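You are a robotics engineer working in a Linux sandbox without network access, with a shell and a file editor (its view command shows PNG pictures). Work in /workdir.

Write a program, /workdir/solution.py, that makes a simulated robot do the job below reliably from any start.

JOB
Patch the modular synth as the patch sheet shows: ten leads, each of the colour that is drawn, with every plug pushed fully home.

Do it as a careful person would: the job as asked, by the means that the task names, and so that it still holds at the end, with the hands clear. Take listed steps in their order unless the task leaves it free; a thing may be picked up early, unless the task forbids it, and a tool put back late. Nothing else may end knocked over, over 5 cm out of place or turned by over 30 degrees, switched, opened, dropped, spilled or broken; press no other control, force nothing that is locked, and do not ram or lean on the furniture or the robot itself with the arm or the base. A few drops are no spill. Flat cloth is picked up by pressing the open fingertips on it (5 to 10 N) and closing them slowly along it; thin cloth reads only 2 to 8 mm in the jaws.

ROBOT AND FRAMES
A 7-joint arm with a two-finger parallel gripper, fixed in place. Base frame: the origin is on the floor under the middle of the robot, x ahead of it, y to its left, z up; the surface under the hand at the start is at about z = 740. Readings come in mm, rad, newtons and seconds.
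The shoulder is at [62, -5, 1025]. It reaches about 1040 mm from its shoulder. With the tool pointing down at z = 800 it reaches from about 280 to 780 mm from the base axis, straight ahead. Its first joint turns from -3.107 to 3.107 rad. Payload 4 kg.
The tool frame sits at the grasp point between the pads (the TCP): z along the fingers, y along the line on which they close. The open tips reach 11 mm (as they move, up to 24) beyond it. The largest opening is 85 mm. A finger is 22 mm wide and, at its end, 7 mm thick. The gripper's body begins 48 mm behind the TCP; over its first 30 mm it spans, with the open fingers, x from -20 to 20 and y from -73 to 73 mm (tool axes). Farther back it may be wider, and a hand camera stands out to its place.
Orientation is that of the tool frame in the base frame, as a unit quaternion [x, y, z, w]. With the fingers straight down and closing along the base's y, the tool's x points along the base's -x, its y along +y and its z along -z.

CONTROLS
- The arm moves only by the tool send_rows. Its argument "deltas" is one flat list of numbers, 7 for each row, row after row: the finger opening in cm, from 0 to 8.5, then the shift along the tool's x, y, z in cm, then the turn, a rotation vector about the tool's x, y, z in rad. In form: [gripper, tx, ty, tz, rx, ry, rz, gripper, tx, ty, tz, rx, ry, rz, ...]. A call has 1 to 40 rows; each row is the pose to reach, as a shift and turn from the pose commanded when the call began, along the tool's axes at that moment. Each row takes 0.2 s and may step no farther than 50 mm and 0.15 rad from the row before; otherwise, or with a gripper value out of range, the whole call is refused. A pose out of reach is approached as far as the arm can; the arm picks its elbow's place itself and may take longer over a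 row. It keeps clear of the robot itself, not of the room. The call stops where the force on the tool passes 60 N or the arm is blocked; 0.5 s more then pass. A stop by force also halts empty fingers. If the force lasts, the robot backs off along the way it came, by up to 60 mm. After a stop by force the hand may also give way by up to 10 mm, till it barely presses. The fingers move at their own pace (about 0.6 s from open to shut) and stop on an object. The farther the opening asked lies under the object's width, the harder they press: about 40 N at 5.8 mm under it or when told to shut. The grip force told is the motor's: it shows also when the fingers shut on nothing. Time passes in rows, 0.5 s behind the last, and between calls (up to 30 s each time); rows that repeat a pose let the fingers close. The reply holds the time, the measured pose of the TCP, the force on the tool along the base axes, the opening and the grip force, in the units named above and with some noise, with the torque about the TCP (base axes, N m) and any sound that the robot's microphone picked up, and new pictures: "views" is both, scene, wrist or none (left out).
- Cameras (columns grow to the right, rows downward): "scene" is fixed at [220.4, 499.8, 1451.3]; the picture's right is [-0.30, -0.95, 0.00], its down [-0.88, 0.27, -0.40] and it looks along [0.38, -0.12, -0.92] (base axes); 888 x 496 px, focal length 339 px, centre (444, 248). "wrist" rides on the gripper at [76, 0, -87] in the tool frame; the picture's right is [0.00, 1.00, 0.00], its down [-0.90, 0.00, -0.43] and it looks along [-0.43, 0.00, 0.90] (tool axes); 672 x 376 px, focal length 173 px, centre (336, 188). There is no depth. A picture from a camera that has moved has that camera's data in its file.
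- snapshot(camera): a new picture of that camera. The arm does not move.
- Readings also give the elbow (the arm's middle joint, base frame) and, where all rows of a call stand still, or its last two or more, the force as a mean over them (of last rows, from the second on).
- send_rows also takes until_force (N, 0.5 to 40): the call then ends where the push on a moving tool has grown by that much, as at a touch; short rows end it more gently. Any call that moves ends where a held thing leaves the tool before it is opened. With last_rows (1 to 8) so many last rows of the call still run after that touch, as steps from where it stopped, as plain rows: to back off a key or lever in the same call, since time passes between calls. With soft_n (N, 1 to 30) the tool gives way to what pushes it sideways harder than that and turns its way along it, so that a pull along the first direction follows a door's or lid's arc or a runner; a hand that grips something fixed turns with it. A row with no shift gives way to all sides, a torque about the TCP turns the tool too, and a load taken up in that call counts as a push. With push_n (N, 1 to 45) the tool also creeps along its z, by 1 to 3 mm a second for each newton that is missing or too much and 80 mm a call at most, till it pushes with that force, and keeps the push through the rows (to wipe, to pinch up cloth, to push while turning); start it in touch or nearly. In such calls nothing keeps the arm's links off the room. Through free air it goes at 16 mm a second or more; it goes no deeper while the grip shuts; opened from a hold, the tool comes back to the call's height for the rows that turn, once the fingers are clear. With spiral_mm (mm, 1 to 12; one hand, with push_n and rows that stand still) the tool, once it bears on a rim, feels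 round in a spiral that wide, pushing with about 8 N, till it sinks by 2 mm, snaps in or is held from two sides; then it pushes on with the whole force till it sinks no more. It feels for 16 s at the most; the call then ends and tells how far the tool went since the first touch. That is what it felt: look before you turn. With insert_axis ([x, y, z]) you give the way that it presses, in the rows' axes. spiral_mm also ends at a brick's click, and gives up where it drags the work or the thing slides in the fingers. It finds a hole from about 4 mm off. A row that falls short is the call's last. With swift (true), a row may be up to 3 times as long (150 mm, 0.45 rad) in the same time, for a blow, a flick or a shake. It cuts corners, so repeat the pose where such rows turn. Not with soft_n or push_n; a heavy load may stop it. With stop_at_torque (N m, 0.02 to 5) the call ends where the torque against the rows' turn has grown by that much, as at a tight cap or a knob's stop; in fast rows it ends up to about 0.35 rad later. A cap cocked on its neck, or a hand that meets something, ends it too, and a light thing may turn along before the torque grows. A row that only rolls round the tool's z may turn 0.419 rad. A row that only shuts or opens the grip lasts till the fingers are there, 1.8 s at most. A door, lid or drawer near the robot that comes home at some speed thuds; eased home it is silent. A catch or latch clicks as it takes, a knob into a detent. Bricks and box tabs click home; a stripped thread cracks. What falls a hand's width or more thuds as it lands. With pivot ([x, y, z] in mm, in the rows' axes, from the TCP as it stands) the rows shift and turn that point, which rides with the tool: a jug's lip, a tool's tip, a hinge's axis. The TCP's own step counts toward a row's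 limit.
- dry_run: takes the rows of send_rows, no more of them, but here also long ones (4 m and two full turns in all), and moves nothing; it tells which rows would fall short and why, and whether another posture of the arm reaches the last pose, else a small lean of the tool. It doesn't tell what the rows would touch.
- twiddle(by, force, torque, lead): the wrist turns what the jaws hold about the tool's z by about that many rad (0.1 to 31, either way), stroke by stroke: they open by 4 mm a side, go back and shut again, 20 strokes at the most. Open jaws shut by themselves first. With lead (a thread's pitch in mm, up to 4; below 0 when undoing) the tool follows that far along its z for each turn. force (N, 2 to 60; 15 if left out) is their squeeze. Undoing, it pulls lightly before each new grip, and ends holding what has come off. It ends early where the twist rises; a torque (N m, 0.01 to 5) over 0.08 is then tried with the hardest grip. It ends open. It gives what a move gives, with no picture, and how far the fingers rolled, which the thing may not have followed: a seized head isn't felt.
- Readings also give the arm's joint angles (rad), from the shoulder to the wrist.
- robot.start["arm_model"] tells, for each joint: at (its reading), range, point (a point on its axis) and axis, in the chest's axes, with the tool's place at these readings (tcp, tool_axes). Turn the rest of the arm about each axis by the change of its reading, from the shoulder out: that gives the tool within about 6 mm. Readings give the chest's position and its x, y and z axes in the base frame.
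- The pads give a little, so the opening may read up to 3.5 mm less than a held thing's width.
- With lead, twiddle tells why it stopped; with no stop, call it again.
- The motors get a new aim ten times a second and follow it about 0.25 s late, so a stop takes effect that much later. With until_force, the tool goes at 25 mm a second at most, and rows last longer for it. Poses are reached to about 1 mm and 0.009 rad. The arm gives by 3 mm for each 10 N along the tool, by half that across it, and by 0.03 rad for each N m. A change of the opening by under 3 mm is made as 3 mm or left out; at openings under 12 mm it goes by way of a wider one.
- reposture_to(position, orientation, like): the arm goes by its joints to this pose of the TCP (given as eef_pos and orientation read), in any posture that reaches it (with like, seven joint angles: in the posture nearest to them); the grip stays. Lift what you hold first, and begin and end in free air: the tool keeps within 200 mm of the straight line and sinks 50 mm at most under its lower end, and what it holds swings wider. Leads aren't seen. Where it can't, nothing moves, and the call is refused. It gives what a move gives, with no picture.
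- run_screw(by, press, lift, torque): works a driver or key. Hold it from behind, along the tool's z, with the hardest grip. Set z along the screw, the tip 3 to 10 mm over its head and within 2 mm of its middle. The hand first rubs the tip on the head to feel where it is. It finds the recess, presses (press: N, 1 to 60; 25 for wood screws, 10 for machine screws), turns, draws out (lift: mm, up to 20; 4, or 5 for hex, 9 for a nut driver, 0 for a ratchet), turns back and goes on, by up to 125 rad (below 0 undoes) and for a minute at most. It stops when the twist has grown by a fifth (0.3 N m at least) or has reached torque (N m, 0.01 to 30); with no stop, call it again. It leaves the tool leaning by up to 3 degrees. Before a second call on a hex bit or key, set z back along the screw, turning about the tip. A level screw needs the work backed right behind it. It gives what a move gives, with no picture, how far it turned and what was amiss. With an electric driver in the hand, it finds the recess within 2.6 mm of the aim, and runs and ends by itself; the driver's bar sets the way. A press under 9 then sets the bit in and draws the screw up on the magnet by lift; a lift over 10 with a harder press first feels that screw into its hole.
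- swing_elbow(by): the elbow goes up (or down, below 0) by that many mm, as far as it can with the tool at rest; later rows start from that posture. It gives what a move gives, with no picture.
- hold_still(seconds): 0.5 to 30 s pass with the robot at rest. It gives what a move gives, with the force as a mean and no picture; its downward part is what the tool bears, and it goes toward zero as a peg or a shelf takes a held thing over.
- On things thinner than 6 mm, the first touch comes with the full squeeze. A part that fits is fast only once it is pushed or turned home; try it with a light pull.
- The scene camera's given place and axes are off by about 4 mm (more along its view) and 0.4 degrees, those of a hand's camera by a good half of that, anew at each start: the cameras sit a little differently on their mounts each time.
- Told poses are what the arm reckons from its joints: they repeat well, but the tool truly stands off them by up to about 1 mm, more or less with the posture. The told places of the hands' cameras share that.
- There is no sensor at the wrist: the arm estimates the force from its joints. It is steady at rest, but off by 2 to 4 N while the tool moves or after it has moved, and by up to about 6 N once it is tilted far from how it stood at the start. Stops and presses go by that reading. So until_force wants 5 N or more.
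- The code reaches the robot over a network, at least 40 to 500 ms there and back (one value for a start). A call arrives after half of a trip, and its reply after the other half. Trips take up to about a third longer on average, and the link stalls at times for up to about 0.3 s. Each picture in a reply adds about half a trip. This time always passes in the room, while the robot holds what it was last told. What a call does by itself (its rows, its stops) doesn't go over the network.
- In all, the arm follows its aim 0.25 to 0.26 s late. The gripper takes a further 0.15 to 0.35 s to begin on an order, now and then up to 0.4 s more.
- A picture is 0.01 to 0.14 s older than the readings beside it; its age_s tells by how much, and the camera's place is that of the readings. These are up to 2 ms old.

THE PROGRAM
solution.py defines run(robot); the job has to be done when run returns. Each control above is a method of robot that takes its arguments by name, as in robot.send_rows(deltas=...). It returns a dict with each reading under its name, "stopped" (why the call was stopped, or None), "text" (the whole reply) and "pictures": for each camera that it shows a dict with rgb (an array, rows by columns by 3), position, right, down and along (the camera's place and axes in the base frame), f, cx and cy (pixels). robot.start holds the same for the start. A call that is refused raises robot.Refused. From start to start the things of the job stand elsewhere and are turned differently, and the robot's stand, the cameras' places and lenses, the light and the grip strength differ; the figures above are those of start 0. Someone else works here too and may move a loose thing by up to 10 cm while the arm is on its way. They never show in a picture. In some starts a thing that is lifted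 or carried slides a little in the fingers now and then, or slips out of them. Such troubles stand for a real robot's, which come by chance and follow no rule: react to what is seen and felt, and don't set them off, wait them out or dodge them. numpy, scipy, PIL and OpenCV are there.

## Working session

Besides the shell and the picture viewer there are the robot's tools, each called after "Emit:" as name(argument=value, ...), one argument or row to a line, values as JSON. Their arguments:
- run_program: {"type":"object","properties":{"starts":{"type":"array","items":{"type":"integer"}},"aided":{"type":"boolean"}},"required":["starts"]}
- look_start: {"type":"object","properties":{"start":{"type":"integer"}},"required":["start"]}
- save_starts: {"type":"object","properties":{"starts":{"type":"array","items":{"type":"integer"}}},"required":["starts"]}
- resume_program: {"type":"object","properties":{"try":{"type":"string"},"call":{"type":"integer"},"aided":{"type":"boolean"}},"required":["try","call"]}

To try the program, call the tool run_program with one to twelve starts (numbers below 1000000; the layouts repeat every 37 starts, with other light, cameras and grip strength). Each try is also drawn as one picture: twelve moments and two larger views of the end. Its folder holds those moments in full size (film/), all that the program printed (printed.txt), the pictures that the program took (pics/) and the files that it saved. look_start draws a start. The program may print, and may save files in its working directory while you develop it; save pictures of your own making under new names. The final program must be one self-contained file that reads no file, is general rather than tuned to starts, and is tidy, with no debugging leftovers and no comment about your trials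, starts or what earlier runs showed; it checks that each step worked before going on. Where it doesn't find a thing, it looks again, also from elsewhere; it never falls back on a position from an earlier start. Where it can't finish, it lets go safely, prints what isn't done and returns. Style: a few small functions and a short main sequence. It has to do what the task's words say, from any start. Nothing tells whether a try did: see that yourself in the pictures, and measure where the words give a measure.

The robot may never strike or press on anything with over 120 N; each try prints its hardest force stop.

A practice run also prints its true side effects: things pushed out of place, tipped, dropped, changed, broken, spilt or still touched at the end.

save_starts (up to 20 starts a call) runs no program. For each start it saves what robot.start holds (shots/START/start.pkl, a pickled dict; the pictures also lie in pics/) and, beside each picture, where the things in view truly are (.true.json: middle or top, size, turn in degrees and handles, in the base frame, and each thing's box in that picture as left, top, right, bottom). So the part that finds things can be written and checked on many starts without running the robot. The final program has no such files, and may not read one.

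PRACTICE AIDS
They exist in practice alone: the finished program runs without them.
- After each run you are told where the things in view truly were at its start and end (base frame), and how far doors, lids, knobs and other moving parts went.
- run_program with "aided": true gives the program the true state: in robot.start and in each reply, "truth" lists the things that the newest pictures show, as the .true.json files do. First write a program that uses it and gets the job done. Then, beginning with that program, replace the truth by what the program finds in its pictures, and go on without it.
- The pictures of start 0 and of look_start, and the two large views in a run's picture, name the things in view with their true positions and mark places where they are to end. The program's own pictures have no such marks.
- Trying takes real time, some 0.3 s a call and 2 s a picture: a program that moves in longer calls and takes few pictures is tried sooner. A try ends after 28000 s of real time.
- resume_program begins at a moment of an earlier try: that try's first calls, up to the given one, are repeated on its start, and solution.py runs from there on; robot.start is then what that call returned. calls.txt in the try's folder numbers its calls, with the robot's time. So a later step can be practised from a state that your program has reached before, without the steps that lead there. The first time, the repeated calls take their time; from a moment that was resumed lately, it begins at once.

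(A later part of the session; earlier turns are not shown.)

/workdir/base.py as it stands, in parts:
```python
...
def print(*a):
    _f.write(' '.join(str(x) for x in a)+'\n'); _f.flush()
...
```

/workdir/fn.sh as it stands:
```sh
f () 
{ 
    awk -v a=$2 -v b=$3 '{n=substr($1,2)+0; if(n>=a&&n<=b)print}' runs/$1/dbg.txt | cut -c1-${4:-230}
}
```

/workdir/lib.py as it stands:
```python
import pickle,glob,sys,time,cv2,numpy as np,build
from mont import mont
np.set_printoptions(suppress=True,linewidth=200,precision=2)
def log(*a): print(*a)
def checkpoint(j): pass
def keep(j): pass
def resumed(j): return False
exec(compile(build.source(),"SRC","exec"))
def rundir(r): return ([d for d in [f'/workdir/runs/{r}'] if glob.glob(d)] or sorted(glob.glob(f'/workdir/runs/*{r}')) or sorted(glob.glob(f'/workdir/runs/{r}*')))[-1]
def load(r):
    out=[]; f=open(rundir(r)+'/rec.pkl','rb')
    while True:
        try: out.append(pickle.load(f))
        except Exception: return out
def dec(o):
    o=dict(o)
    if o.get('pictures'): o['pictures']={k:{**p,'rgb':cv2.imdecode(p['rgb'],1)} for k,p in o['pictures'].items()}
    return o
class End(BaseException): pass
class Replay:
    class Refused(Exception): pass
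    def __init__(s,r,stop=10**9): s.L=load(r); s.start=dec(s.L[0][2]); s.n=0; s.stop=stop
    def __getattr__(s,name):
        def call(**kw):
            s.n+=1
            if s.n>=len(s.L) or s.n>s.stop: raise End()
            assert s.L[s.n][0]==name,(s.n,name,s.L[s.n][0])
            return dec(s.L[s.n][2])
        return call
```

```bash
cd /workdir && ls runs/021_start5 | grep -v "pkl"; ls runs/021_start5/film; . ./fn.sh; f 021_start5 1467 1620 200; cat show.py
```

```text
calls.txt
dbg.txt
film
film.png
pics
printed.txt
solution.py
00_0s.png
01_66s.png
02_184s.png
03_354s.png
04_688s.png
05_946s.png
06_1457s.png
07_1996s.png
08_2460s.png
09_2884s.png
10_3544s.png
11_4004s.png
[1467 3237s 4411r] fit [ 0.01  0.21  0.   -0.17] 14 0.19
[1467 3237s 4414r] STEP green (1, 7) [ 0.67  0.58 -0.27  1.38  0.28  1.12 -0.99]
[1467 3237s 4414r] end [-200.18 -255.02    4.63]
[1467 3237s 4415r] loose green [-200.52 -253.32    6.99   -2.      0.56]
[1473 3255s 4428r] close [-200.52 -253.32    6.99   -2.      0.08    0.56] 2 [-200.65 -253.58    6.59   -2.01   -0.01    0.78] [-200.61 -253.59    6.66   -2.01   -0.02    0.78]
[1474 3255s 4429r] grasp [ 0. 36.] 16 0 
[1476 3261s 4439r] lowered False [-1.37  1.06  0.52] [-0.48  2.8   0.  ]
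[1479 3267s 4456r] held [-0.35  0.85  0.02] 0.91 11.1
[1486 3295s 4527r] poke [ 0.  -0.4] [-0.29 -0.38  2.11] 1.5 True 10.7
[1488 3298s 4535r] poke [ 0.  -2.1] [ 0.04 -2.11  2.52] -0.2 True 10.7
[1490 3302s 4545r] poke [0.  1.3] [0.16 0.71 2.41] 1.9 True 10.7
[1492 3306s 4555r] poke [-1.4 -1.2] [-2.07 -1.9   2.8 ] 1.4 True 10.7
[1494 3310s 4565r] poke [ 1.4 -1.2] [ 1.25 -1.06  2.73] 0.9 True 10.7
[1496 3314s 4576r] poke [-1.4  0.4] [-1.36 -0.16  3.21] 0.1 True 10.7
[1498 3317s 4587r] poke [1.4 0.4] [0.85 0.87 3.71] 1.3 True 10.7
[1500 3321s 4597r] poke [-1.4 -2.9] [-1.09 -3.11  3.97] 1.4 True 10.7
[1502 3326s 4611r] poke [ 1.4 -2.9] [ 1.36 -3.49  4.51] 1.4 True 10.7
[1504 3330s 4623r] poke [-1.4  2.2] [-1.7   2.52  4.5 ] 3.2 True 10.7
[1506 3334s 4634r] poke [1.4 2.2] [1.83 2.55 4.61] 2.4 True 10.7
[1508 3338s 4645r] poke [ 0.  -3.8] [-0.24 -4.17  4.89] 0.8 True 10.7
[1510 3342s 4658r] poke [0. 3.] [-0.19  3.33  4.89] 1.5 True 10.7
[1512 3346s 4672r] poke [-2.9 -0.4] [-2.25 -0.27  4.79] 1.5 True 10.7
[1514 3351s 4685r] poke [ 2.9 -0.4] [ 2.72 -0.64  4.84] 1.3 True 10.7
[1516 3355s 4699r] poke [-2.9 -2.1] [-2.51 -2.46  5.07] 1.2 True 10.7
[1518 3359s 4713r] poke [ 2.9 -2.1] [ 2.18 -2.06  5.42] 10.1 False 10.7
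[1519 3363s 4725r] push [ 1.68 -6.65 18.08] 20.3 None 10.7
[1523 3368s 4737r] TROUBLE the plug did not snap in
[1535 3398s 4759r] recentre [ 0.73 -2.07 -2.71]
[1537 3400s 4761r] fit [-0.03  0.22  0.   -0.17] 11 0.16
[1537 3400s 4764r] STEP green (1, 7) [-0.55  0.46  0.16  1.57 -0.19  1.01  0.79]
[1537 3400s 4764r] end [ 33.31 -20.96   4.71]
[1537 3400s 4765r] loose green
[1544 3416s 4777r] stretch [-36.28 -35.36  91.02   0.35   0.57   0.  ] [-35.08 -34.79  89.18   0.39   0.71] 0.81
[1545 3416s 4778r] grasp [20. 48.] 55 20 
[1547 3422s 4789r] lowered False [ 0.01  0.95 -0.47] [-1.39  1.61 -0.6 ]
[1549 3427s 4810r] short stopped in row 3: the force on the tool changed by [-40.23 -37.47 162.79   0.74  -0.     0.12] [-42.33 -39.07 174.51   0.74   0.     0.13] [-1.18  2.81 -1.1 ]
[1549 3427s 4810r] TROUBLE the hand was held up on its way
[1563 3486s 4854r] fit [ 0.06  0.23  0.   -0.17] 13 0.12
[1563 3486s 4858r] STEP green (1, 7) [-0.4   0.48  0.4   1.57 -0.33  1.04  0.91]
[1563 3486s 4858r] end [-25.85 -16.12 120.2 ]
[1563 3486s 4858r] loose green
[1570 3501s 4871r] stretch [  5.22 -31.27  91.85   0.75  -0.24   0.  ] [  7.58 -15.39  94.68  -0.3   -0.19] 0.7
[1570 3501s 4871r] TROUBLE no way to take the lead
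[1584 3521s 4887r] fit [ 0.21  0.1  -0.   -0.  ] 11 0.09
[1584 3521s 4890r] STEP green (1, 7) [-0.35  0.49  0.48  1.58 -0.37  1.05  0.95]
[1584 3521s 4890r] end [-75.54  -3.9   45.27]
[1584 3521s 4890r] loose green
[1591 3537s 4903r] stretch [-15.68 -32.87  76.18   1.6    0.66   0.  ] [-18.77 -35.63  78.95   1.58   0.24] 0.53
[1592 3537s 4904r] grasp [-180.      1.81] 39 11 
[1596 3550s 4921r] lowered True [-1.58  0.58 11.71] [-3.88  2.23  2.9 ]
[1598 3554s 4929r] TROUBLE something is under the fingers
[1599 3555s 4930r] swing 93 [ 0.46  0.59  0.65  1.7  -0.64  1.08 -1.1 ]
[1613 3575s 4945r] fit [ 0.06  0.31  0.   -0.17] 12 0.12
[1613 3575s 4948r] STEP green (1, 7) [-0.5   0.47  0.24  1.56 -0.23  1.03  0.83]
[1613 3575s 4948r] end [ -24.96 -228.01    0.31]
[1613 3575s 4949r] loose green
[1620 3590s 4961r] stretch [ -57.64 -193.88    0.28   -1.03   -0.04    0.  ] [ -57.64 -193.88    0.28   -1.03   -0.04] 0.0
[1620 3590s 4961r] TROUBLE the cord is not where it was
from lib import *
# show.py run cols scale items(12w,13s,...) ; item may be run/12w
L={}; ims=[]
for it in sys.argv[4:]:
    r=sys.argv[1]
    if '/' in it: r,it=it.split('/')
    if r not in L: L[r]=load(r)
    it,*crop=it.split(':')
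    pics=dec(L[r][int(it[:-1])][2]).get('pictures') or {}
    k='wrist' if it[-1]=='w' else 'scene'
    if k not in pics: continue
    im=pics[k]['rgb'][...,::-1].copy()
    if crop:
        c=list(map(int,crop[0].split(','))); im=cv2.resize(im[c[1]:c[3],c[0]:c[2]],None,fx=672/(c[2]-c[0]),fy=672/(c[2]-c[0]),interpolation=cv2.INTER_CUBIC)
    cv2.putText(im,r[4:]+' '+it,(5,18),0,.6,(255,0,255),2); ims.append(im)
mont(ims,int(sys.argv[2]),'v/a.png',float(sys.argv[3]))
```

```bash
cd /workdir && python3 show.py 021_start5 2 1.2 1473w 1479w 1484w 1529w 1531w 1533w
```

```text
(no output)
```

View /workdir/v/a.png

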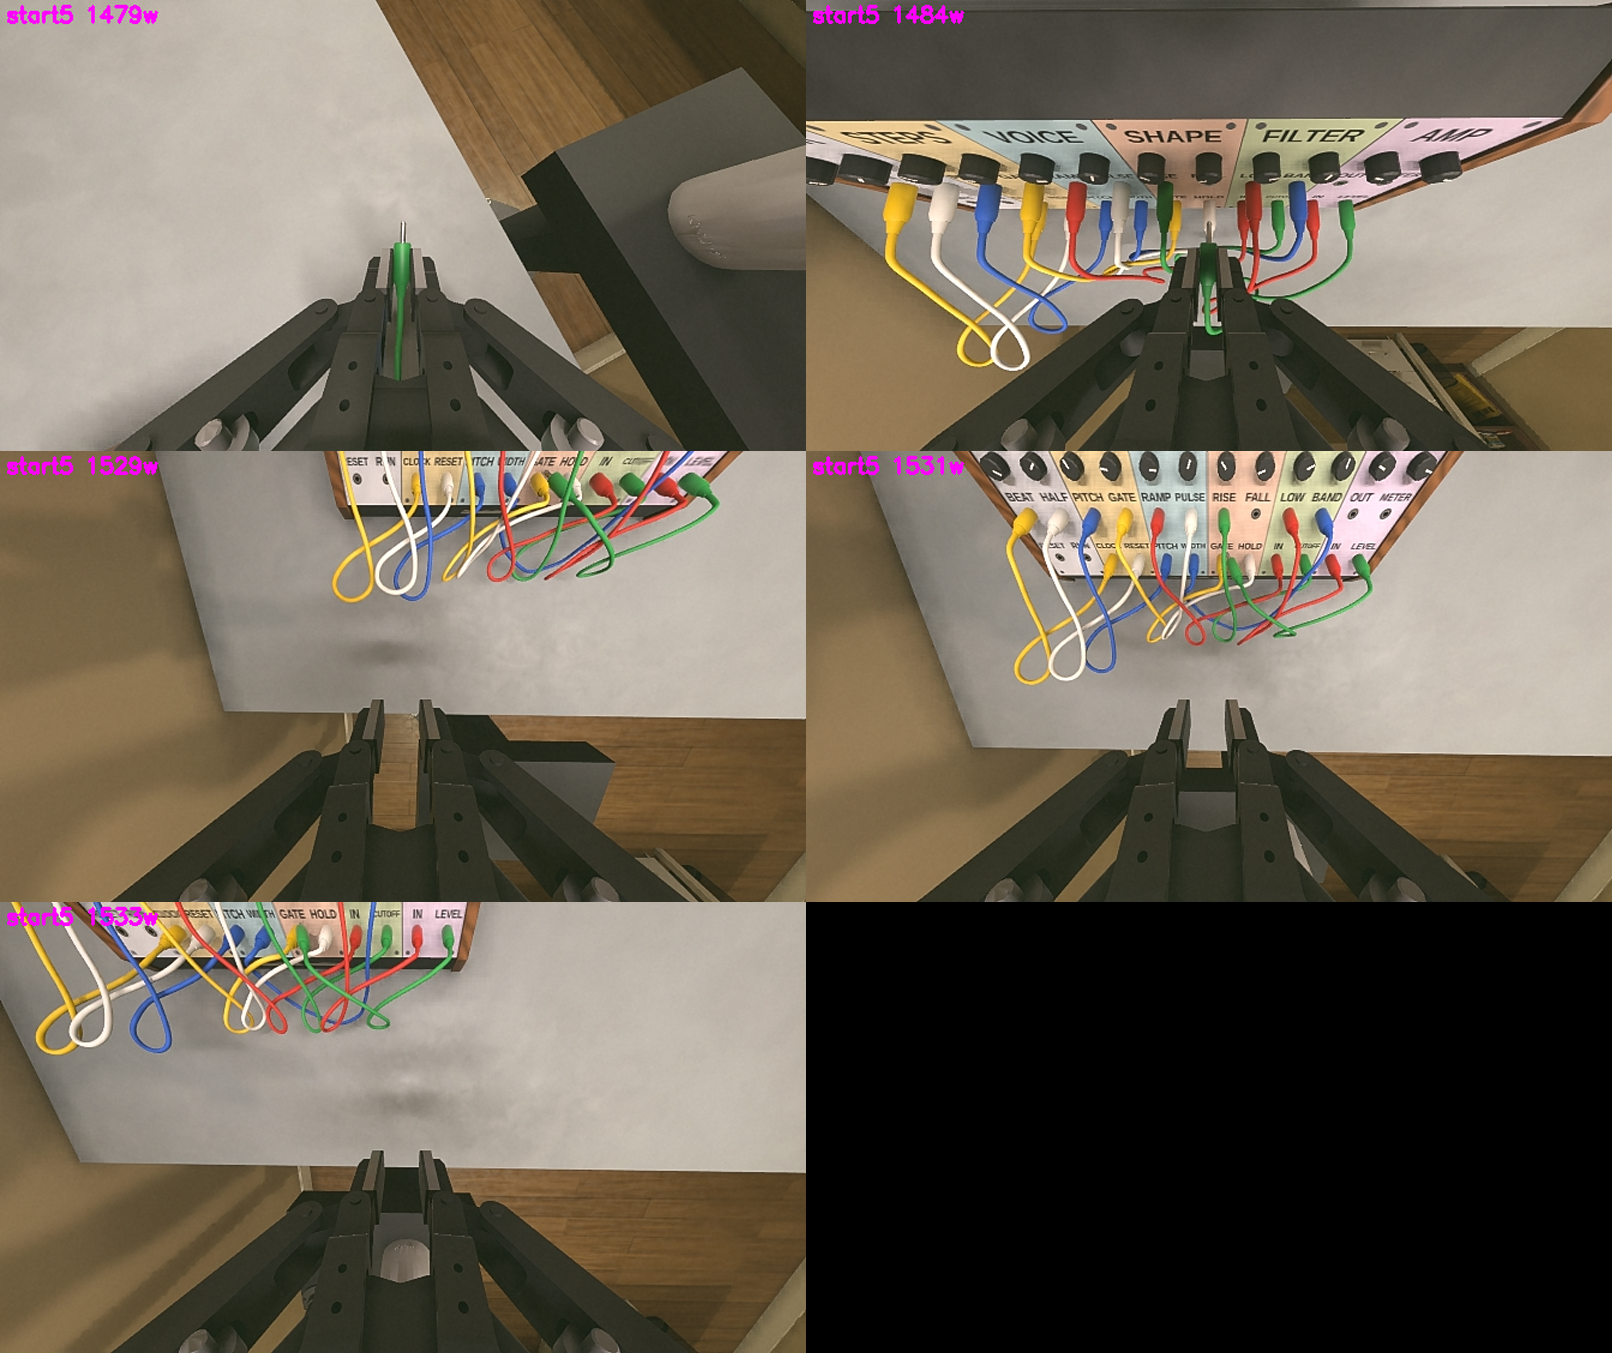

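View /workdir/runs/021_start5/film.png

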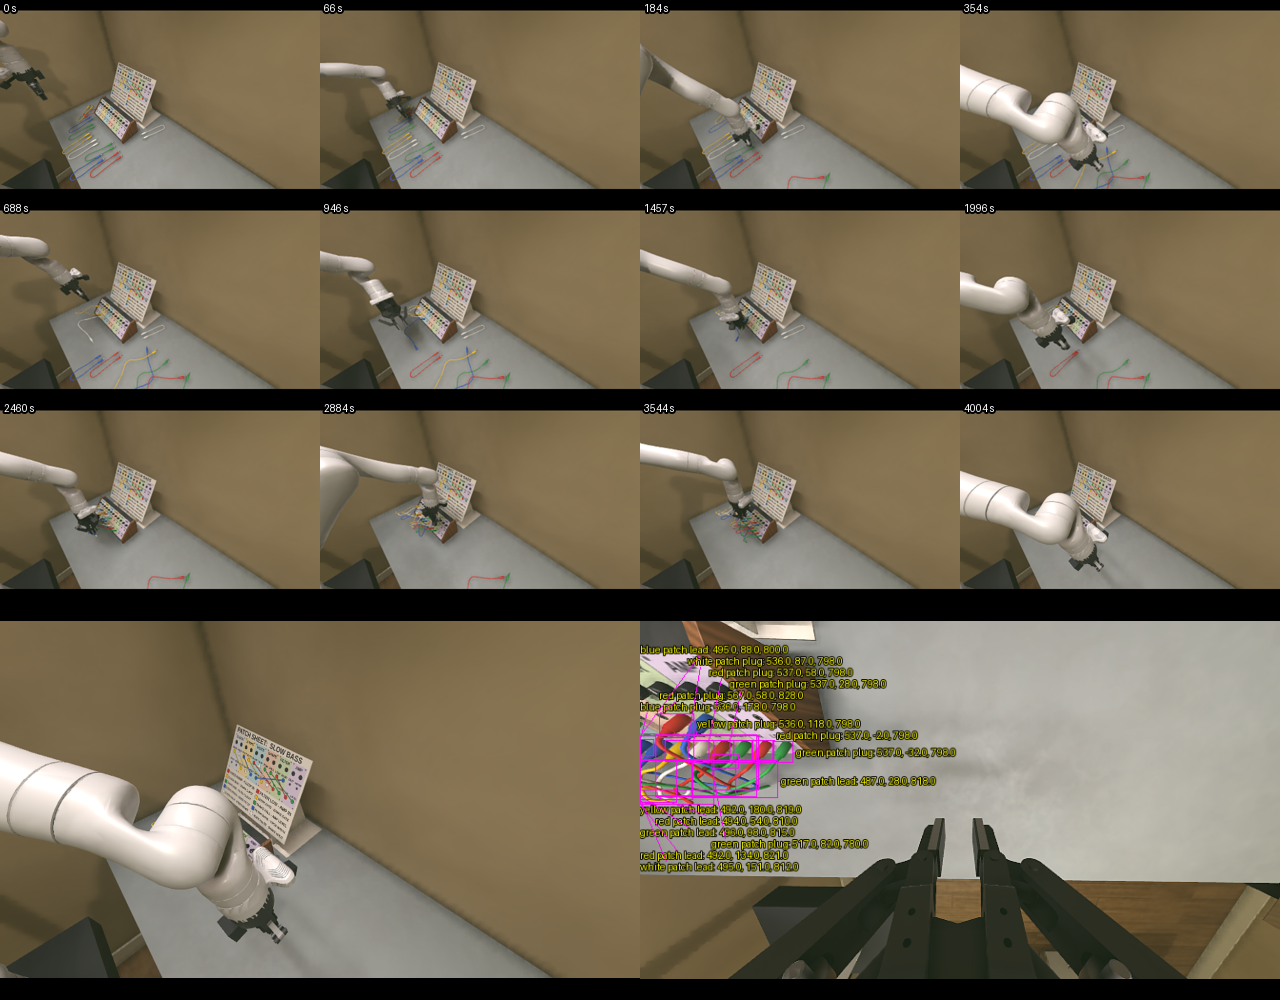

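```bash
cd /workdir && cat > t56.py <<'E'
import glob,re,numpy as np
num=r'-?\d+\.?\d*(?:e-?\d+)?'
rows=[]
for d in sorted(glob.glob('runs/02[01]_*')):
    step=None; pk=[]; out=[]
    def flush():
        if pk: rows.append((d[5:],step,list(pk),list(out)))
    for l in open(d+'/dbg.txt'):
        t=l.split('] ',1)[-1]
        if t.startswith('STEP'): flush(); step=l.split()[0][1:]+' '+t[5:20]; pk.clear(); out.clear()
        elif t.startswith('poke'): pk.append([float(x) for x in re.findall(num,t)]+['True' in t])
        elif t.startswith('push') or t.startswith('TROUBLE'): out.append(t.strip()[:60])
        elif t.startswith('held'): pass
    flush()
ok=[r for r in rows if r[3] and 'snap' in r[3][-1] and 'TROUBLE' not in r[3][-1]]
print(len(rows),len(ok))
a=np.array([r[2][-1] for r in ok if not r[2][-1][-1]])
print('depth',np.percentile(a[:,4],[0,1,5,25,50,75,95,100]),'force',np.percentile(a[:,5],[0,1,5,25,50,75,95,99,100]))
for r in rows:
    if len(r[2])>2:
        print(r[0],r[1],len(r[2]),'aim',r[2][-1][:2],'depths',[round(p[4],1) for p in r[2]][:3],[round(p[4],1) for p in r[2]][-3:],'F',r[2][-1][5],r[3][-1][:50] if r[3] else '')
E
python3 t56.py
```

```text
384 370
depth [3.04   4.0459 4.489  5.34   5.855  6.665  7.6955 8.19  ] force [0.1   0.769 1.745 3.8   4.8   6.    7.5   8.293 9.1  ]
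020_start12 657 white (0, 7) [  6 aim [-1.3, -0.8] depths [2.5, 2.5, 2.5] [2.5, 2.6, 6.1] F 3.9 push [-2.08 -1.22 16.78] 1.4 snap 10.8
020_start12 939 green (1, 6) [  6 aim [-1.3, -0.8] depths [1.8, 1.8, 1.9] [1.8, 1.7, 5.7] F 6.0 push [-1.67 -1.13 15.82] 21.4 snap 10.8
020_start12 988 blue (1, 9) [-0 10 aim [-1.3, -2.2] depths [-0.3, 2.0, -0.3] [2.4, -0.7, 2.5] F 0.7 TROUBLE the plug did not snap in
020_start5 751 white (0, 7) [  21 aim [0.0, 6.0] depths [1.6, 1.6, 1.7] [2.1, 1.9, 4.7] F 1.8 TROUBLE the plug did not snap in
020_start6 998 yellow (0, 6) [ 5 aim [0.0, 3.0] depths [-9.9, -10.2, -8.1] [-8.1, -9.8, -2.5] F -1.0 TROUBLE the plug did not snap in
020_start6 1077 yellow (0, 6) [ 4 aim [0.0, -3.0] depths [2.5, 2.3, 2.3] [2.3, 2.3, 5.4] F 4.9 push [-0.05 -1.08 17.1 ] 20.9 snap 10.8
020_start6 1143 yellow (1, 3) [ 12 aim [1.3, -2.2] depths [2.3, 2.1, 2.1] [2.3, 2.3, 5.8] F 3.8 push [ 0.36 -0.49 16.4 ] 16.0 snap 10.8
020_start8 604 yellow (1, 3) [ 34 aim [-1.3, -6.8] depths [2.0, 2.2, 2.1] [1.9, 2.2, 2.2] F 0.7 TROUBLE the pin did not find the jack
021_start14 374 white (1, 1) [- 4 aim [-1.4, -1.2] depths [1.3, 1.2, 1.0] [1.2, 1.0, 5.4] F 6.4 push [-0.9   0.01 15.34] 3.4 snap 10.8
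021_start14 493 blue (1, 2) [-0 3 aim [0.0, 1.3] depths [1.0, 0.9, 7.4] [1.0, 0.9, 7.4] F 2.3 push [-1.92 -0.56 14.79] 2.9 snap 10.8
021_start14 641 yellow (1, 3) [ 4 aim [-1.4, -1.2] depths [1.3, 0.9, 1.1] [0.9, 1.1, 5.9] F 5.2 push [-1.53 -0.44 15.23] 3.4 snap 10.8
021_start14 717 white (0, 7) [  6 aim [-1.4, 0.4] depths [2.1, 1.9, 2.1] [2.4, 1.9, 6.2] F 5.1 push [-0.3  -0.07 14.67] 0.7 snap 10.8
021_start14 772 white (1, 5) [- 3 aim [0.0, 1.3] depths [1.8, 1.8, 5.9] [1.8, 1.8, 5.9] F 6.0 push [-1.12  0.43 16.11] 3.0 snap 10.8
021_start14 1035 blue (1, 9) [-0 4 aim [-1.4, -1.2] depths [1.1, 1.6, 1.0] [1.6, 1.0, 7.8] F 3.3 push [-1.06 -1.14 15.35] 4.0 snap 10.8
021_start15 332 yellow (1, 0) [ 8 aim [-1.4, -2.9] depths [-0.4, -0.6, -0.6] [-0.1, -0.1, 4.4] F -0.7 TROUBLE the plug slipped or is held up
021_start15 791 white (0, 7) [  3 aim [0.0, 1.3] depths [-0.6, -0.7, 7.0] [-0.6, -0.7, 7.0] F 5.5 push [-1.35  1.79 13.48] 5.2 snap 10.8
021_start15 836 white (1, 5) [- 31 aim [4.4, -1.2] depths [1.0, 4.3, 1.1] [1.4, 1.5, 1.2] F 1.4 TROUBLE the pin did not find the jack
021_start15 1078 green (0, 9) [- 4 aim [-1.4, -1.2] depths [0.4, 0.5, 0.5] [0.5, 0.5, 7.7] F 2.2 push [-1.95 -1.28 14.28] 1.0 snap 10.8
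021_start15 1345 green (1, 7) [  6 aim [-1.4, 0.4] depths [0.4, 0.5, 0.6] [6.3, 0.5, 7.7] F 3.9 push [-1.64 -0.39 14.31] 2.9 snap 10.8
021_start17 812 red (1, 4) [-0. 3 aim [0.0, 1.3] depths [1.9, 1.7, 7.0] [1.9, 1.7, 7.0] F 4.3 push [-0.13  0.8  18.3 ] 18.7 snap 10.8
021_start18 1052 red (1, 8) [ 0. 6 aim [-1.4, 0.4] depths [-0.0, 3.3, -0.3] [3.9, 3.7, 7.0] F 3.1 push [-0.96  0.94 16.15] 18.9 snap 10.8
021_start19 310 yellow (1, 0) [ 3 aim [0.0, 1.3] depths [4.1, 4.5, 4.1] [4.1, 4.5, 4.1] F 4.7 push [-0.37  0.1  17.25] 18.0 snap 10.9
021_start19 1119 green (1, 7) [  29 aim [2.9, 3.0] depths [0.5, 0.8, 0.6] [4.6, 4.4, 4.8] F 7.2 TROUBLE the plug did not snap in
021_start20 1203 green (1, 7) [  31 aim [4.4, -1.2] depths [0.3, 0.2, 0.5] [0.5, 0.4, 0.7] F 1.2 TROUBLE the pin did not find the jack
021_start5 745 yellow (1, 3) [ 12 aim [0.0, -3.8] depths [1.7, 1.7, 1.7] [1.9, 1.6, 5.2] F 4.7 push [-0.24  0.8  17.12] 19.4 snap 10.7
021_start5 1467 green (1, 7) [  17 aim [2.9, -2.1] depths [2.1, 2.5, 2.4] [4.8, 5.1, 5.4] F 10.1 TROUBLE the plug did not snap in
021_start9 378 white (1, 1) [  13 aim [0.0, 3.0] depths [1.2, 0.7, 0.9] [0.8, 1.2, 8.0] F 4.6 push [-0.09  3.24 14.79] -3.2 snap 10.8
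021_start9 1024 blue (1, 9) [ 0 3 aim [0.0, 1.3] depths [2.1, 1.9, 6.5] [2.1, 1.9, 6.5] F 6.0 push [-0.61  0.64 16.23] 4.3 snap 10.8
```

```bash
cd /workdir && . ./fn.sh; f 021_start15 836 870 110 | cut -d']' -f2- ; echo; f 021_start18 1052 1090 110 | cut -d']' -f2-; echo;  f 021_start19 1119 1206 110 | cut -d']' -f2-; echo; f 021_start20 1203 1240 110 | cut -d']' -f2-
```

```text
 fit [ 0.19  0.3   0.   -0.  ] 60 0.26
 STEP white (1, 5) [-0.35  0.55  0.5   1.48 -0.4   1.11  0.96]
 end [-203.6  -180.93   18.84]
 loose white [-207.16 -186.71   12.19   -1.78    0.78] [ 137.73 -197.81   11.77   -1.7     0.
 close [-207.16 -186.71   12.19   -1.78    0.39    0.78] 2 [-206.41 -187.45   12.57   -1.73  
 grasp [ 0. 48.] 0 8 
 lowered False [-0.51 -0.15  0.56] [-1.27  1.72 -1.1 ]
 held [-3.41 -0.37  0.01] 0.76 10.8
 poke [ 0.  -0.4] [ 0.06 -0.84  1.02] 2.1 True 10.8
 poke [ 0.  -2.1] [-1.23 -2.73  4.31] 1.2 True 10.8
 poke [0.  1.3] [-0.19  1.01  1.13] 1.8 True 10.8
 poke [-1.4 -1.2] [-1.27 -3.1   4.61] 0.5 True 10.8
 poke [ 1.4 -1.2] [-1.25 -2.93  5.1 ] 2.4 True 10.8
 poke [-1.4  0.4] [-1.14  0.41  1.24] 1.0 True 10.8
 poke [1.4 0.4] [1.98 0.78 1.13] 1.0 True 10.8
 poke [-1.4 -2.9] [-1.32 -3.16  4.75] -0.2 True 10.8

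 fit [ 0.33 -0.08 -0.    0.  ] 19 0.13
 STEP red (1, 8) [ 0.63  0.31  0.2   1.82  0.01  0.9  -0.47]
 end [-173.55 -163.73    8.57]
 loose red [-172.89 -165.99    8.8    -2.16    0.69] [-37.74 -30.38  45.72  -0.01   0.33] [-
 swing 117 [ 0.19  0.63  0.73  2.01 -0.09  0.69 -1.66]
 close [-172.89 -165.99    8.8    -2.16    0.28    0.69] 3 [-173.41 -167.03    9.74   -2.16 
 grasp [ 0. 36.] 11 0 SLIDE
 lowered False [ 0.67 -0.17 -0.  ] [-0.28 -1.7  -0.5 ]
 held [-0.74 -0.64 -0.01] 0.88 10.8
 poke [ 0.  -0.4] [-0.02  0.52 -0.03] -0.8 True 10.8
 poke [ 0.  -2.1] [-0.85 -2.33  3.29] 0.4 True 10.8
 poke [0.  1.3] [ 1.05  1.34 -0.31] 0.3 True 10.8
 poke [-1.4 -1.2] [-1.1  -1.27  3.88] 0.3 True 10.8
 poke [ 1.4 -1.2] [-0.72 -1.19  3.7 ] -2.2 True 10.8
 poke [-1.4  0.4] [-1.26 -0.24  7.03] 3.1 False 10.8
 HEARD snap
 push [-0.96  0.94 16.15] 18.9 snap 10.8
 swing 65 [-0.76  0.38 -0.58  1.65  0.2   0.92  0.12]

 fit [ 0.44 -0.19 -0.    0.17] 14 0.14
 STEP green (1, 7) [ 0.89  0.47  0.23  1.57 -0.02  1.01 -0.72]
 end [-166.27 -151.18   12.31]
 loose green [-165.43 -150.98    8.93   -2.49    0.52]
 swing 136 [ 0.54  0.67  0.82  1.99 -0.29  0.92 -2.1 ]
 swing 112 [ 0.83  0.61  0.69  2.21  0.19  0.61 -2.95]
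 close [-165.43 -150.98    8.93   -2.49    0.29    0.52] 3 [-165.68 -151.59    7.89   -2.49 
 grasp [ 0. 36.] 22 0 SLIDE
 lowered False [-0.07 -0.26  0.22] [1.88 0.56 0.  ]
 held [1.7  0.23 0.03] 0.71 11.2
 poke [ 0.  -0.4] [ 0.48 -0.75  0.46] 1.0 True 11.2
 poke [ 0.  -2.1] [-0.07 -2.23  0.77] -2.1 True 11.2
 poke [0.  1.3] [-0.29  1.5   0.6 ] -0.2 True 11.2
 poke [-1.4 -1.2] [-0.94 -2.64  1.62] -0.7 True 11.2
 poke [ 1.4 -1.2] [ 2.13 -2.39  1.73] -0.6 True 10.9
 poke [-1.4  0.4] [-1.66 -0.81  2.71] -2.7 True 10.9
 poke [1.4 0.4] [1.43 0.85 2.83] -0.7 True 10.9
 poke [-1.4 -2.9] [-1.3  -3.58  3.15] -1.5 True 10.9
 poke [ 1.4 -2.9] [ 1.48 -3.33  3.63] -1.8 True 10.9
 poke [-1.4  2.2] [-1.27  2.43  4.07] 0.1 True 10.9
 poke [1.4 2.2] [1.92 2.41 4.14] -0.4 True 10.9
 poke [ 0.  -3.8] [ 0.07 -2.97  4.01] -0.7 True 10.9
 poke [0. 3.] [0.54 2.28 4.28] 0.4 True 10.9
 poke [-2.9 -0.4] [-2.83  0.01  4.25] -2.3 True 10.9
 poke [ 2.9 -0.4] [ 2.9  -0.41  4.23] -1.0 True 10.9
 poke [-2.9 -2.1] [-2.16 -2.09  4.39] 0.1 True 10.9
 poke [ 2.9 -2.1] [ 2.63 -2.76  4.45] -0.7 True 10.9
 poke [-2.9  1.3] [-3.12  1.91  4.45] -0.9 True 10.9
 poke [2.9 1.3] [3.5  1.5  4.21] -0.5 True 10.9
 poke [-1.4 -4.6] [-1.14 -4.82  4.46] 0.5 True 10.9
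 poke [ 1.4 -4.6] [ 0.85 -4.21  4.37] -1.1 True 10.9
 poke [-1.4  3.8] [-0.61  4.15  4.51] 0.1 True 10.9
 poke [1.4 3.8] [0.76 3.62 4.37] -0.5 True 10.9
 poke [ 0.  -5.5] [ 0.33 -5.78  4.39] 1.8 True 10.9
 poke [0.  4.7] [0.33 4.16 4.43] 1.1 True 10.9
 poke [-2.9 -3.8] [-3.2  -3.38  4.64] 0.6 True 10.9
 poke [ 2.9 -3.8] [ 3.01 -3.59  4.59] -0.4 True 10.9
 poke [-2.9  3. ] [-3.14  2.75  4.38] 0.6 True 10.9
 poke [2.9 3. ] [3.6  3.25 4.79] 7.2 False 10.9
 push [ 2.97 -1.17 18.28] 13.5 None 10.9
 TROUBLE the plug did not snap in

 fit [ 0.19 -0.21  0.   -0.17] 13 0.11
 STEP green (1, 7) [ 1.1   0.78 -0.62  1.13  0.55  1.27 -0.95]
 end [-111.71 -209.52    9.51]
 loose green [-108.68 -201.95    6.43   -2.2     0.55]
 close [-108.68 -201.95    6.43   -2.2    -0.02    0.55] 3 [-108.72 -201.84    6.02   -2.21 
 grasp [ 0. 36.] 39 0 SLIDE
 lowered False [-0.49  0.35 -0.35] [-1.69 -0.21  1.  ]
 held [ 0.23 -0.34 -0.  ] 0.85 10.9
 poke [ 0.  -0.4] [-0.18 -0.3   0.29] 1.5 True 10.9
 poke [ 0.  -2.1] [ 0.18 -1.54  0.22] 2.0 True 10.9
 poke [0.  1.3] [-0.54  0.37  0.48] 2.0 True 10.9
 poke [-1.4 -1.2] [-1.07 -0.84  0.26] 1.6 True 10.9
 poke [ 1.4 -1.2] [ 1.28 -1.27  0.42] 0.2 True 10.9
 poke [-1.4  0.4] [-1.79  0.76  0.51] 1.3 True 10.9
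 poke [1.4 0.4] [ 1.82 -0.64  0.42] 2.6 True 10.9
 poke [-1.4 -2.9] [-1.99 -1.69  0.13] 1.5 True 10.9
 poke [ 1.4 -2.9] [ 1.6  -3.09  0.35] 1.5 True 10.9
```

```bash
cd /workdir && . ./fn.sh; f 020_start12 988 1045 110 | cut -d']' -f2- ; echo; f 021_start15 332 370 110 | cut -d']' -f2-; echo;  f 021_start15 1345 1385 110 | cut -d']' -f2- | grep -v swing; echo; f 021_start19 310 345 110 | cut -d']' -f2-; python3 show.py 021_start5 2 1.2 1484w:236,120,436,260 021_start19/1138w:236,120,436,260 021_start19/1139w:236,120,436,260 021_start19/1140w:236,120,436,260 021_start19/1141w:236,120,436,260 021_start19/1142w:236,120,436,260 021_start19/1143w:236,120,436,260 021_start20/1219w:236,120,436,260 021_start20/1220w:236,120,436,260 021_start20/1221w:236,120,436,260 021_start20/1222w:236,120,436,260; grep -n "poke" runs/021_start19/dbg.txt | grep "^[0-9]*:\[11[34]" | head -2;  grep "poke" runs/021_start20/dbg.txt | grep "^\[12[12]" | head -2
```

```text
 fit [ 0.31  0.11  0.   -0.17] 36 0.23
 STEP blue (1, 9) [-0.94  0.78 -0.24  1.02  0.07  1.26  0.77]
 loose blue [-160.42  149.15    8.45    1.74    0.47]
 end [-160.25  149.97    5.73]
 swing 185 [-0.91  0.87 -0.89  2.11 -0.02  0.53  1.78]
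 close [-160.42  149.15    8.45    1.74    0.18    0.47] 1 [-160.69  149.59    6.43    1.72  
 grasp [ 0. 48.] 9 7 SLIDE
 lowered False [ 0.68 -0.16 -0.53] [-0.8   0.01  0.3 ]
 held [ 0.63  0.2  -0.  ] 0.58 10.8
 again [-0.48  1.26 -0.  ] 0.28 10.8
 poke [0. 0.] [-0.63 -0.02 -0.35] 0.8 True 10.8
 poke [ 0.  -1.5] [-1.12 -3.27  2.01] 0.8 True 10.8
 poke [0.  1.5] [-0.3   2.22 -0.31] 0.7 True 10.8
 poke [ 0. -3.] [-1.31 -3.33  1.79] 0.5 True 10.8
 poke [0. 3.] [-0.38  3.6  -0.47] 2.9 True 10.8
 poke [-1.3 -0.8] [-1.22 -1.87  2.52] 1.4 True 10.8
 poke [-1.3  0.8] [-1.82  1.32 -0.51] 3.2 True 10.8
 poke [ 1.3 -0.8] [-1.13 -1.57  2.43] 2.4 True 10.8
 poke [1.3 0.8] [ 0.42  0.48 -0.67] 2.4 True 10.8
 poke [-1.3 -2.2] [-0.98 -1.59  2.52] 0.7 True 10.8
 push [-1.5  -2.    3.61] 2.9 None 10.8
 TROUBLE the plug did not snap in
 swing 62 [ 0.01  0.64  0.42  1.57 -0.33  0.95  0.54]
 fit [ 0.29  0.22  0.   -0.17] 34 0.26
 STEP blue (1, 9) [ 0.42  0.4  -0.19  1.69  0.18  0.95 -0.67]
 loose blue
 end [  11.54 -127.6    20.86]

 fit [0.06 0.14 0.   0.  ] 101 0.22
 STEP yellow (1, 0) [-0.8   0.53 -0.22  1.46  0.04  1.04  0.61]
 end [-90.45 135.5   11.32]
 loose yellow [  76.16 -426.11    7.95   -0.44    0.52] [-206.1  -381.84    6.17   -2.98    0.4
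 close [-92.09 139.89   9.57   1.6    0.3    0.45] 3 [-92.19 139.32   9.77   1.59   0.25   0.57
 grasp [ 0. 36.] 24 0 SLIDE
 lowered False [ 0.21 -0.64  1.44] [-2.69  0.44  5.5 ]
 swing 152 [-0.15  0.89 -0.72  1.9   0.46  0.42  0.88]
 held [ 1.91 -0.18 -0.05] 0.45 10.4
 poke [ 0.  -0.4] [-0.08 -0.08 -0.36] 1.6 True 10.4
 poke [ 0.  -2.1] [-0.6  -2.56 -0.6 ] 2.9 True 10.4
 poke [0.  1.3] [ 0.15  1.44 -0.59] 1.8 True 10.4
 poke [-1.4 -1.2] [-1.43 -1.   -0.34] 1.3 True 10.4
 poke [ 1.4 -1.2] [ 1.42 -1.2  -0.45] 0.4 True 10.4
 poke [-1.4  0.4] [-1.8  -0.12 -0.1 ] 2.6 True 10.1
 poke [1.4 0.4] [ 0.88 -0.05 -0.11] 1.6 True 10.1
 poke [-1.4 -2.9] [-1.91 -1.63  4.4 ] -0.7 True 0.0
 TROUBLE the plug slipped or is held up
 swing 69 [ 0.71  0.88  0.51  1.11 -0.44  1.4  -0.21]

 fit [0.38 0.27 0.   0.17] 17 0.22
 STEP green (1, 7) [ 0.69  0.56 -0.16  1.4   0.21  1.09 -0.89]
 end [-230.98 -293.56    8.13]
 loose green [-228.16 -293.79    7.28    3.49    0.5 ]
 close [-228.16 -293.79    7.28    3.49    0.23    0.5 ] 3 [-227.68 -294.04    7.17   -3.   
 grasp [ 0. 48.] 0 1 
 lowered False [ 0.13 -0.29  0.03] [0.11 0.8  1.  ]
 held [ 0.87 -0.73  0.  ] 0.76 10.8
 poke [ 0.  -0.4] [ 0.51 -0.29  0.39] 1.3 True 10.8
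 poke [ 0.  -2.1] [-0.41 -2.4   0.54] -0.6 True 10.8
 poke [0.  1.3] [0.45 1.05 0.6 ] -1.4 True 10.8
 poke [-1.4 -1.2] [-2.07 -0.55  6.33] -2.6 True 10.8
 poke [ 1.4 -1.2] [ 1.19 -1.64  0.46] 0.1 True 10.8
 poke [-1.4  0.4] [-1.73 -0.37  7.7 ] 3.9 False 10.8
 HEARD snap
 push [-1.64 -0.39 14.31] 2.9 snap 10.8

 fit [-0.05  0.07 -0.    0.17] 94 0.18
 STEP yellow (1, 0) [-0.88  0.52 -0.12  1.48 -0.04  1.04  0.76]
 end [-139.75  -51.93    9.27]
 loose yellow [  79.61 -421.16    7.44    0.02    0.64] [-186.34 -523.33    5.96   -2.48    0.6
 close [-139.08  -56.54    8.13   -1.61    0.02    0.46] 3 [-139.39  -57.28    7.85   -1.62    
 grasp [ 0. 36.] 0 8 
 lowered False [-0.07  0.18  2.39] [-0.28 -0.51  5.7 ]
 held [ 0.67 -0.77 -0.01] 0.75 10.9
 poke [ 0.  -0.4] [-0.27 -0.38  4.1 ] -0.1 True 10.9
 poke [ 0.  -2.1] [-0.19 -0.82  4.47] 1.4 True 10.9
 poke [0.  1.3] [-0.23 -0.38  4.1 ] 4.7 False 10.9
 push [-1.2  -1.01 15.78] 16.5 None 10.9
 HEARD snap
 push [-0.37  0.1  17.25] 18.0 snap 10.9
336:[1144 2527s 3728r] poke [ 0.  -0.4] [ 0.48 -0.75  0.46] 1.0 True 11.2
337:[1146 2530s 3740r] poke [ 0.  -2.1] [-0.07 -2.23  0.77] -2.1 True 11.2
[1224 2518s 3743r] poke [ 0.  -0.4] [-0.18 -0.3   0.29] 1.5 True 10.9
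[1226 2521s 3753r] poke [ 0.  -2.1] [ 0.18 -1.54  0.22] 2.0 True 10.9
```

View /workdir/v/a.png

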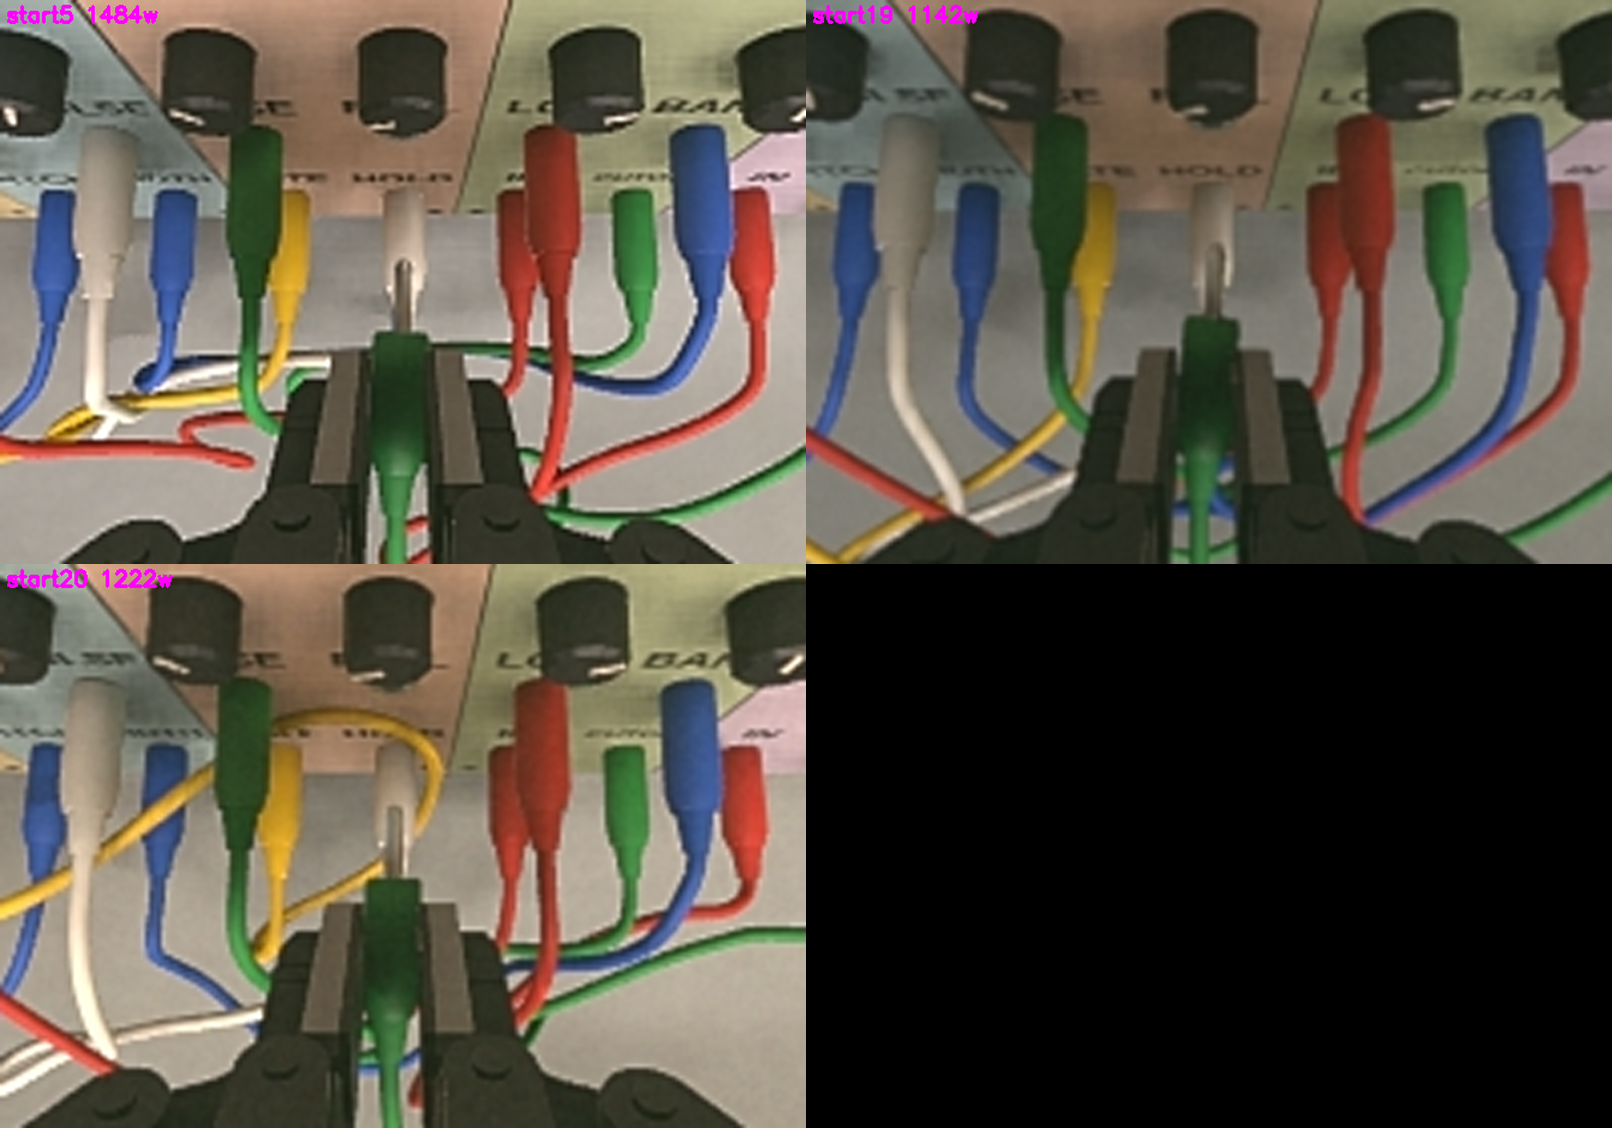

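```bash
cd /workdir && cat >> t56.py <<'E'
print()
L=[]
for r in rows:
    ps=[o for o in r[3] if o.startswith('push')]
    if ps and 'snap' not in ps[0]:
        v=[float(x) for x in re.findall(num,ps[0])]
        p=r[2][-1]
        L.append((np.hypot(v[0]-p[2],v[1]-p[3]),v[2],v[3],'TROUBLE' not in r[3][-1],len(ps),r[0],r[1][:20]))
for l in sorted(L,key=lambda l:-l[0])[:12]: print(np.round(l[:3],1),l[3:])
print(len(L))
for l in sorted(L,key=lambda l:l[1])[:8]: print(np.round(l[:3],1),l[3:])
E
python3 t56.py | tail -22; cat sub.py
```

```text
[ 4.6 18.1 20.3] (False, 1, '021_start5', '1467 green (1, 7) [ ')
[ 4.5 18.3 13.5] (False, 1, '021_start19', '1119 green (1, 7) [ ')
[ 3.5 15.5  1.1] (False, 1, '020_start6', '960 yellow (0, 6) [')
[ 2.6 10.5  2.7] (True, 3, '020_start6', '1916 green (1, 7) [ ')
[ 2.4 15.9 18.8] (True, 2, '021_start5', '745 yellow (1, 3) [')
[ 2.4 17.9 14.6] (False, 5, '020_start6', '998 yellow (0, 6) [')
[ 2.1 10.1  1.3] (True, 2, '020_start6', '1805 green (0, 11) [')
[2.1 8.5 6.7] (False, 5, '020_start6', '1311 white (1, 5) [ ')
[ 1.8 13.3  1.1] (True, 2, '021_start13', '960 red (0, 10) [ 1')
[1.7 9.3 4. ] (True, 2, '020_start6', '447 yellow (1, 0) [')
[ 1.6 11.   1.4] (True, 2, '021_start10', '228 yellow (0, 2) [')
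[ 1.6 15.5 19.9] (True, 2, '021_start11', '872 green (1, 6) [ ')
59
[0.7 3.6 2.9] (False, 1, '020_start12', '988 blue (1, 9) [-0')
[0.9 6.3 1. ] (True, 2, '020_start12', '1213 red (1, 8) [ 0.')
[1.4 7.  3.1] (False, 1, '020_start5', '751 white (0, 7) [ ')
[0.4 8.2 0.9] (True, 2, '020_start7', '259 yellow (1, 0) [')
[1.  8.4 3.3] (True, 2, '021_start11', '590 yellow (1, 3) [')
[2.1 8.5 6.7] (False, 5, '020_start6', '1311 white (1, 5) [ ')
[0.4 8.7 2. ] (True, 2, '021_start15', '632 blue (0, 5) [-0')
[0.3 8.7 3.9] (True, 2, '021_start14', '772 white (1, 5) [-')
def sub(f,a,b,cnt=1):
    import glob
    f=glob.glob(f'/workdir/src/{f}*')[0]
    s=open(f).read(); assert a in s,(f,a); open(f,'w').write(s.replace(a,b,cnt))
def cut(f,a,b,new):
    import glob
    f=glob.glob(f'/workdir/src/{f}*')[0]
    s=open(f).read(); i=s.index(a); j=s.index(b,i) if b else len(s); open(f,'w').write(s[:i]+new+s[j:])
```

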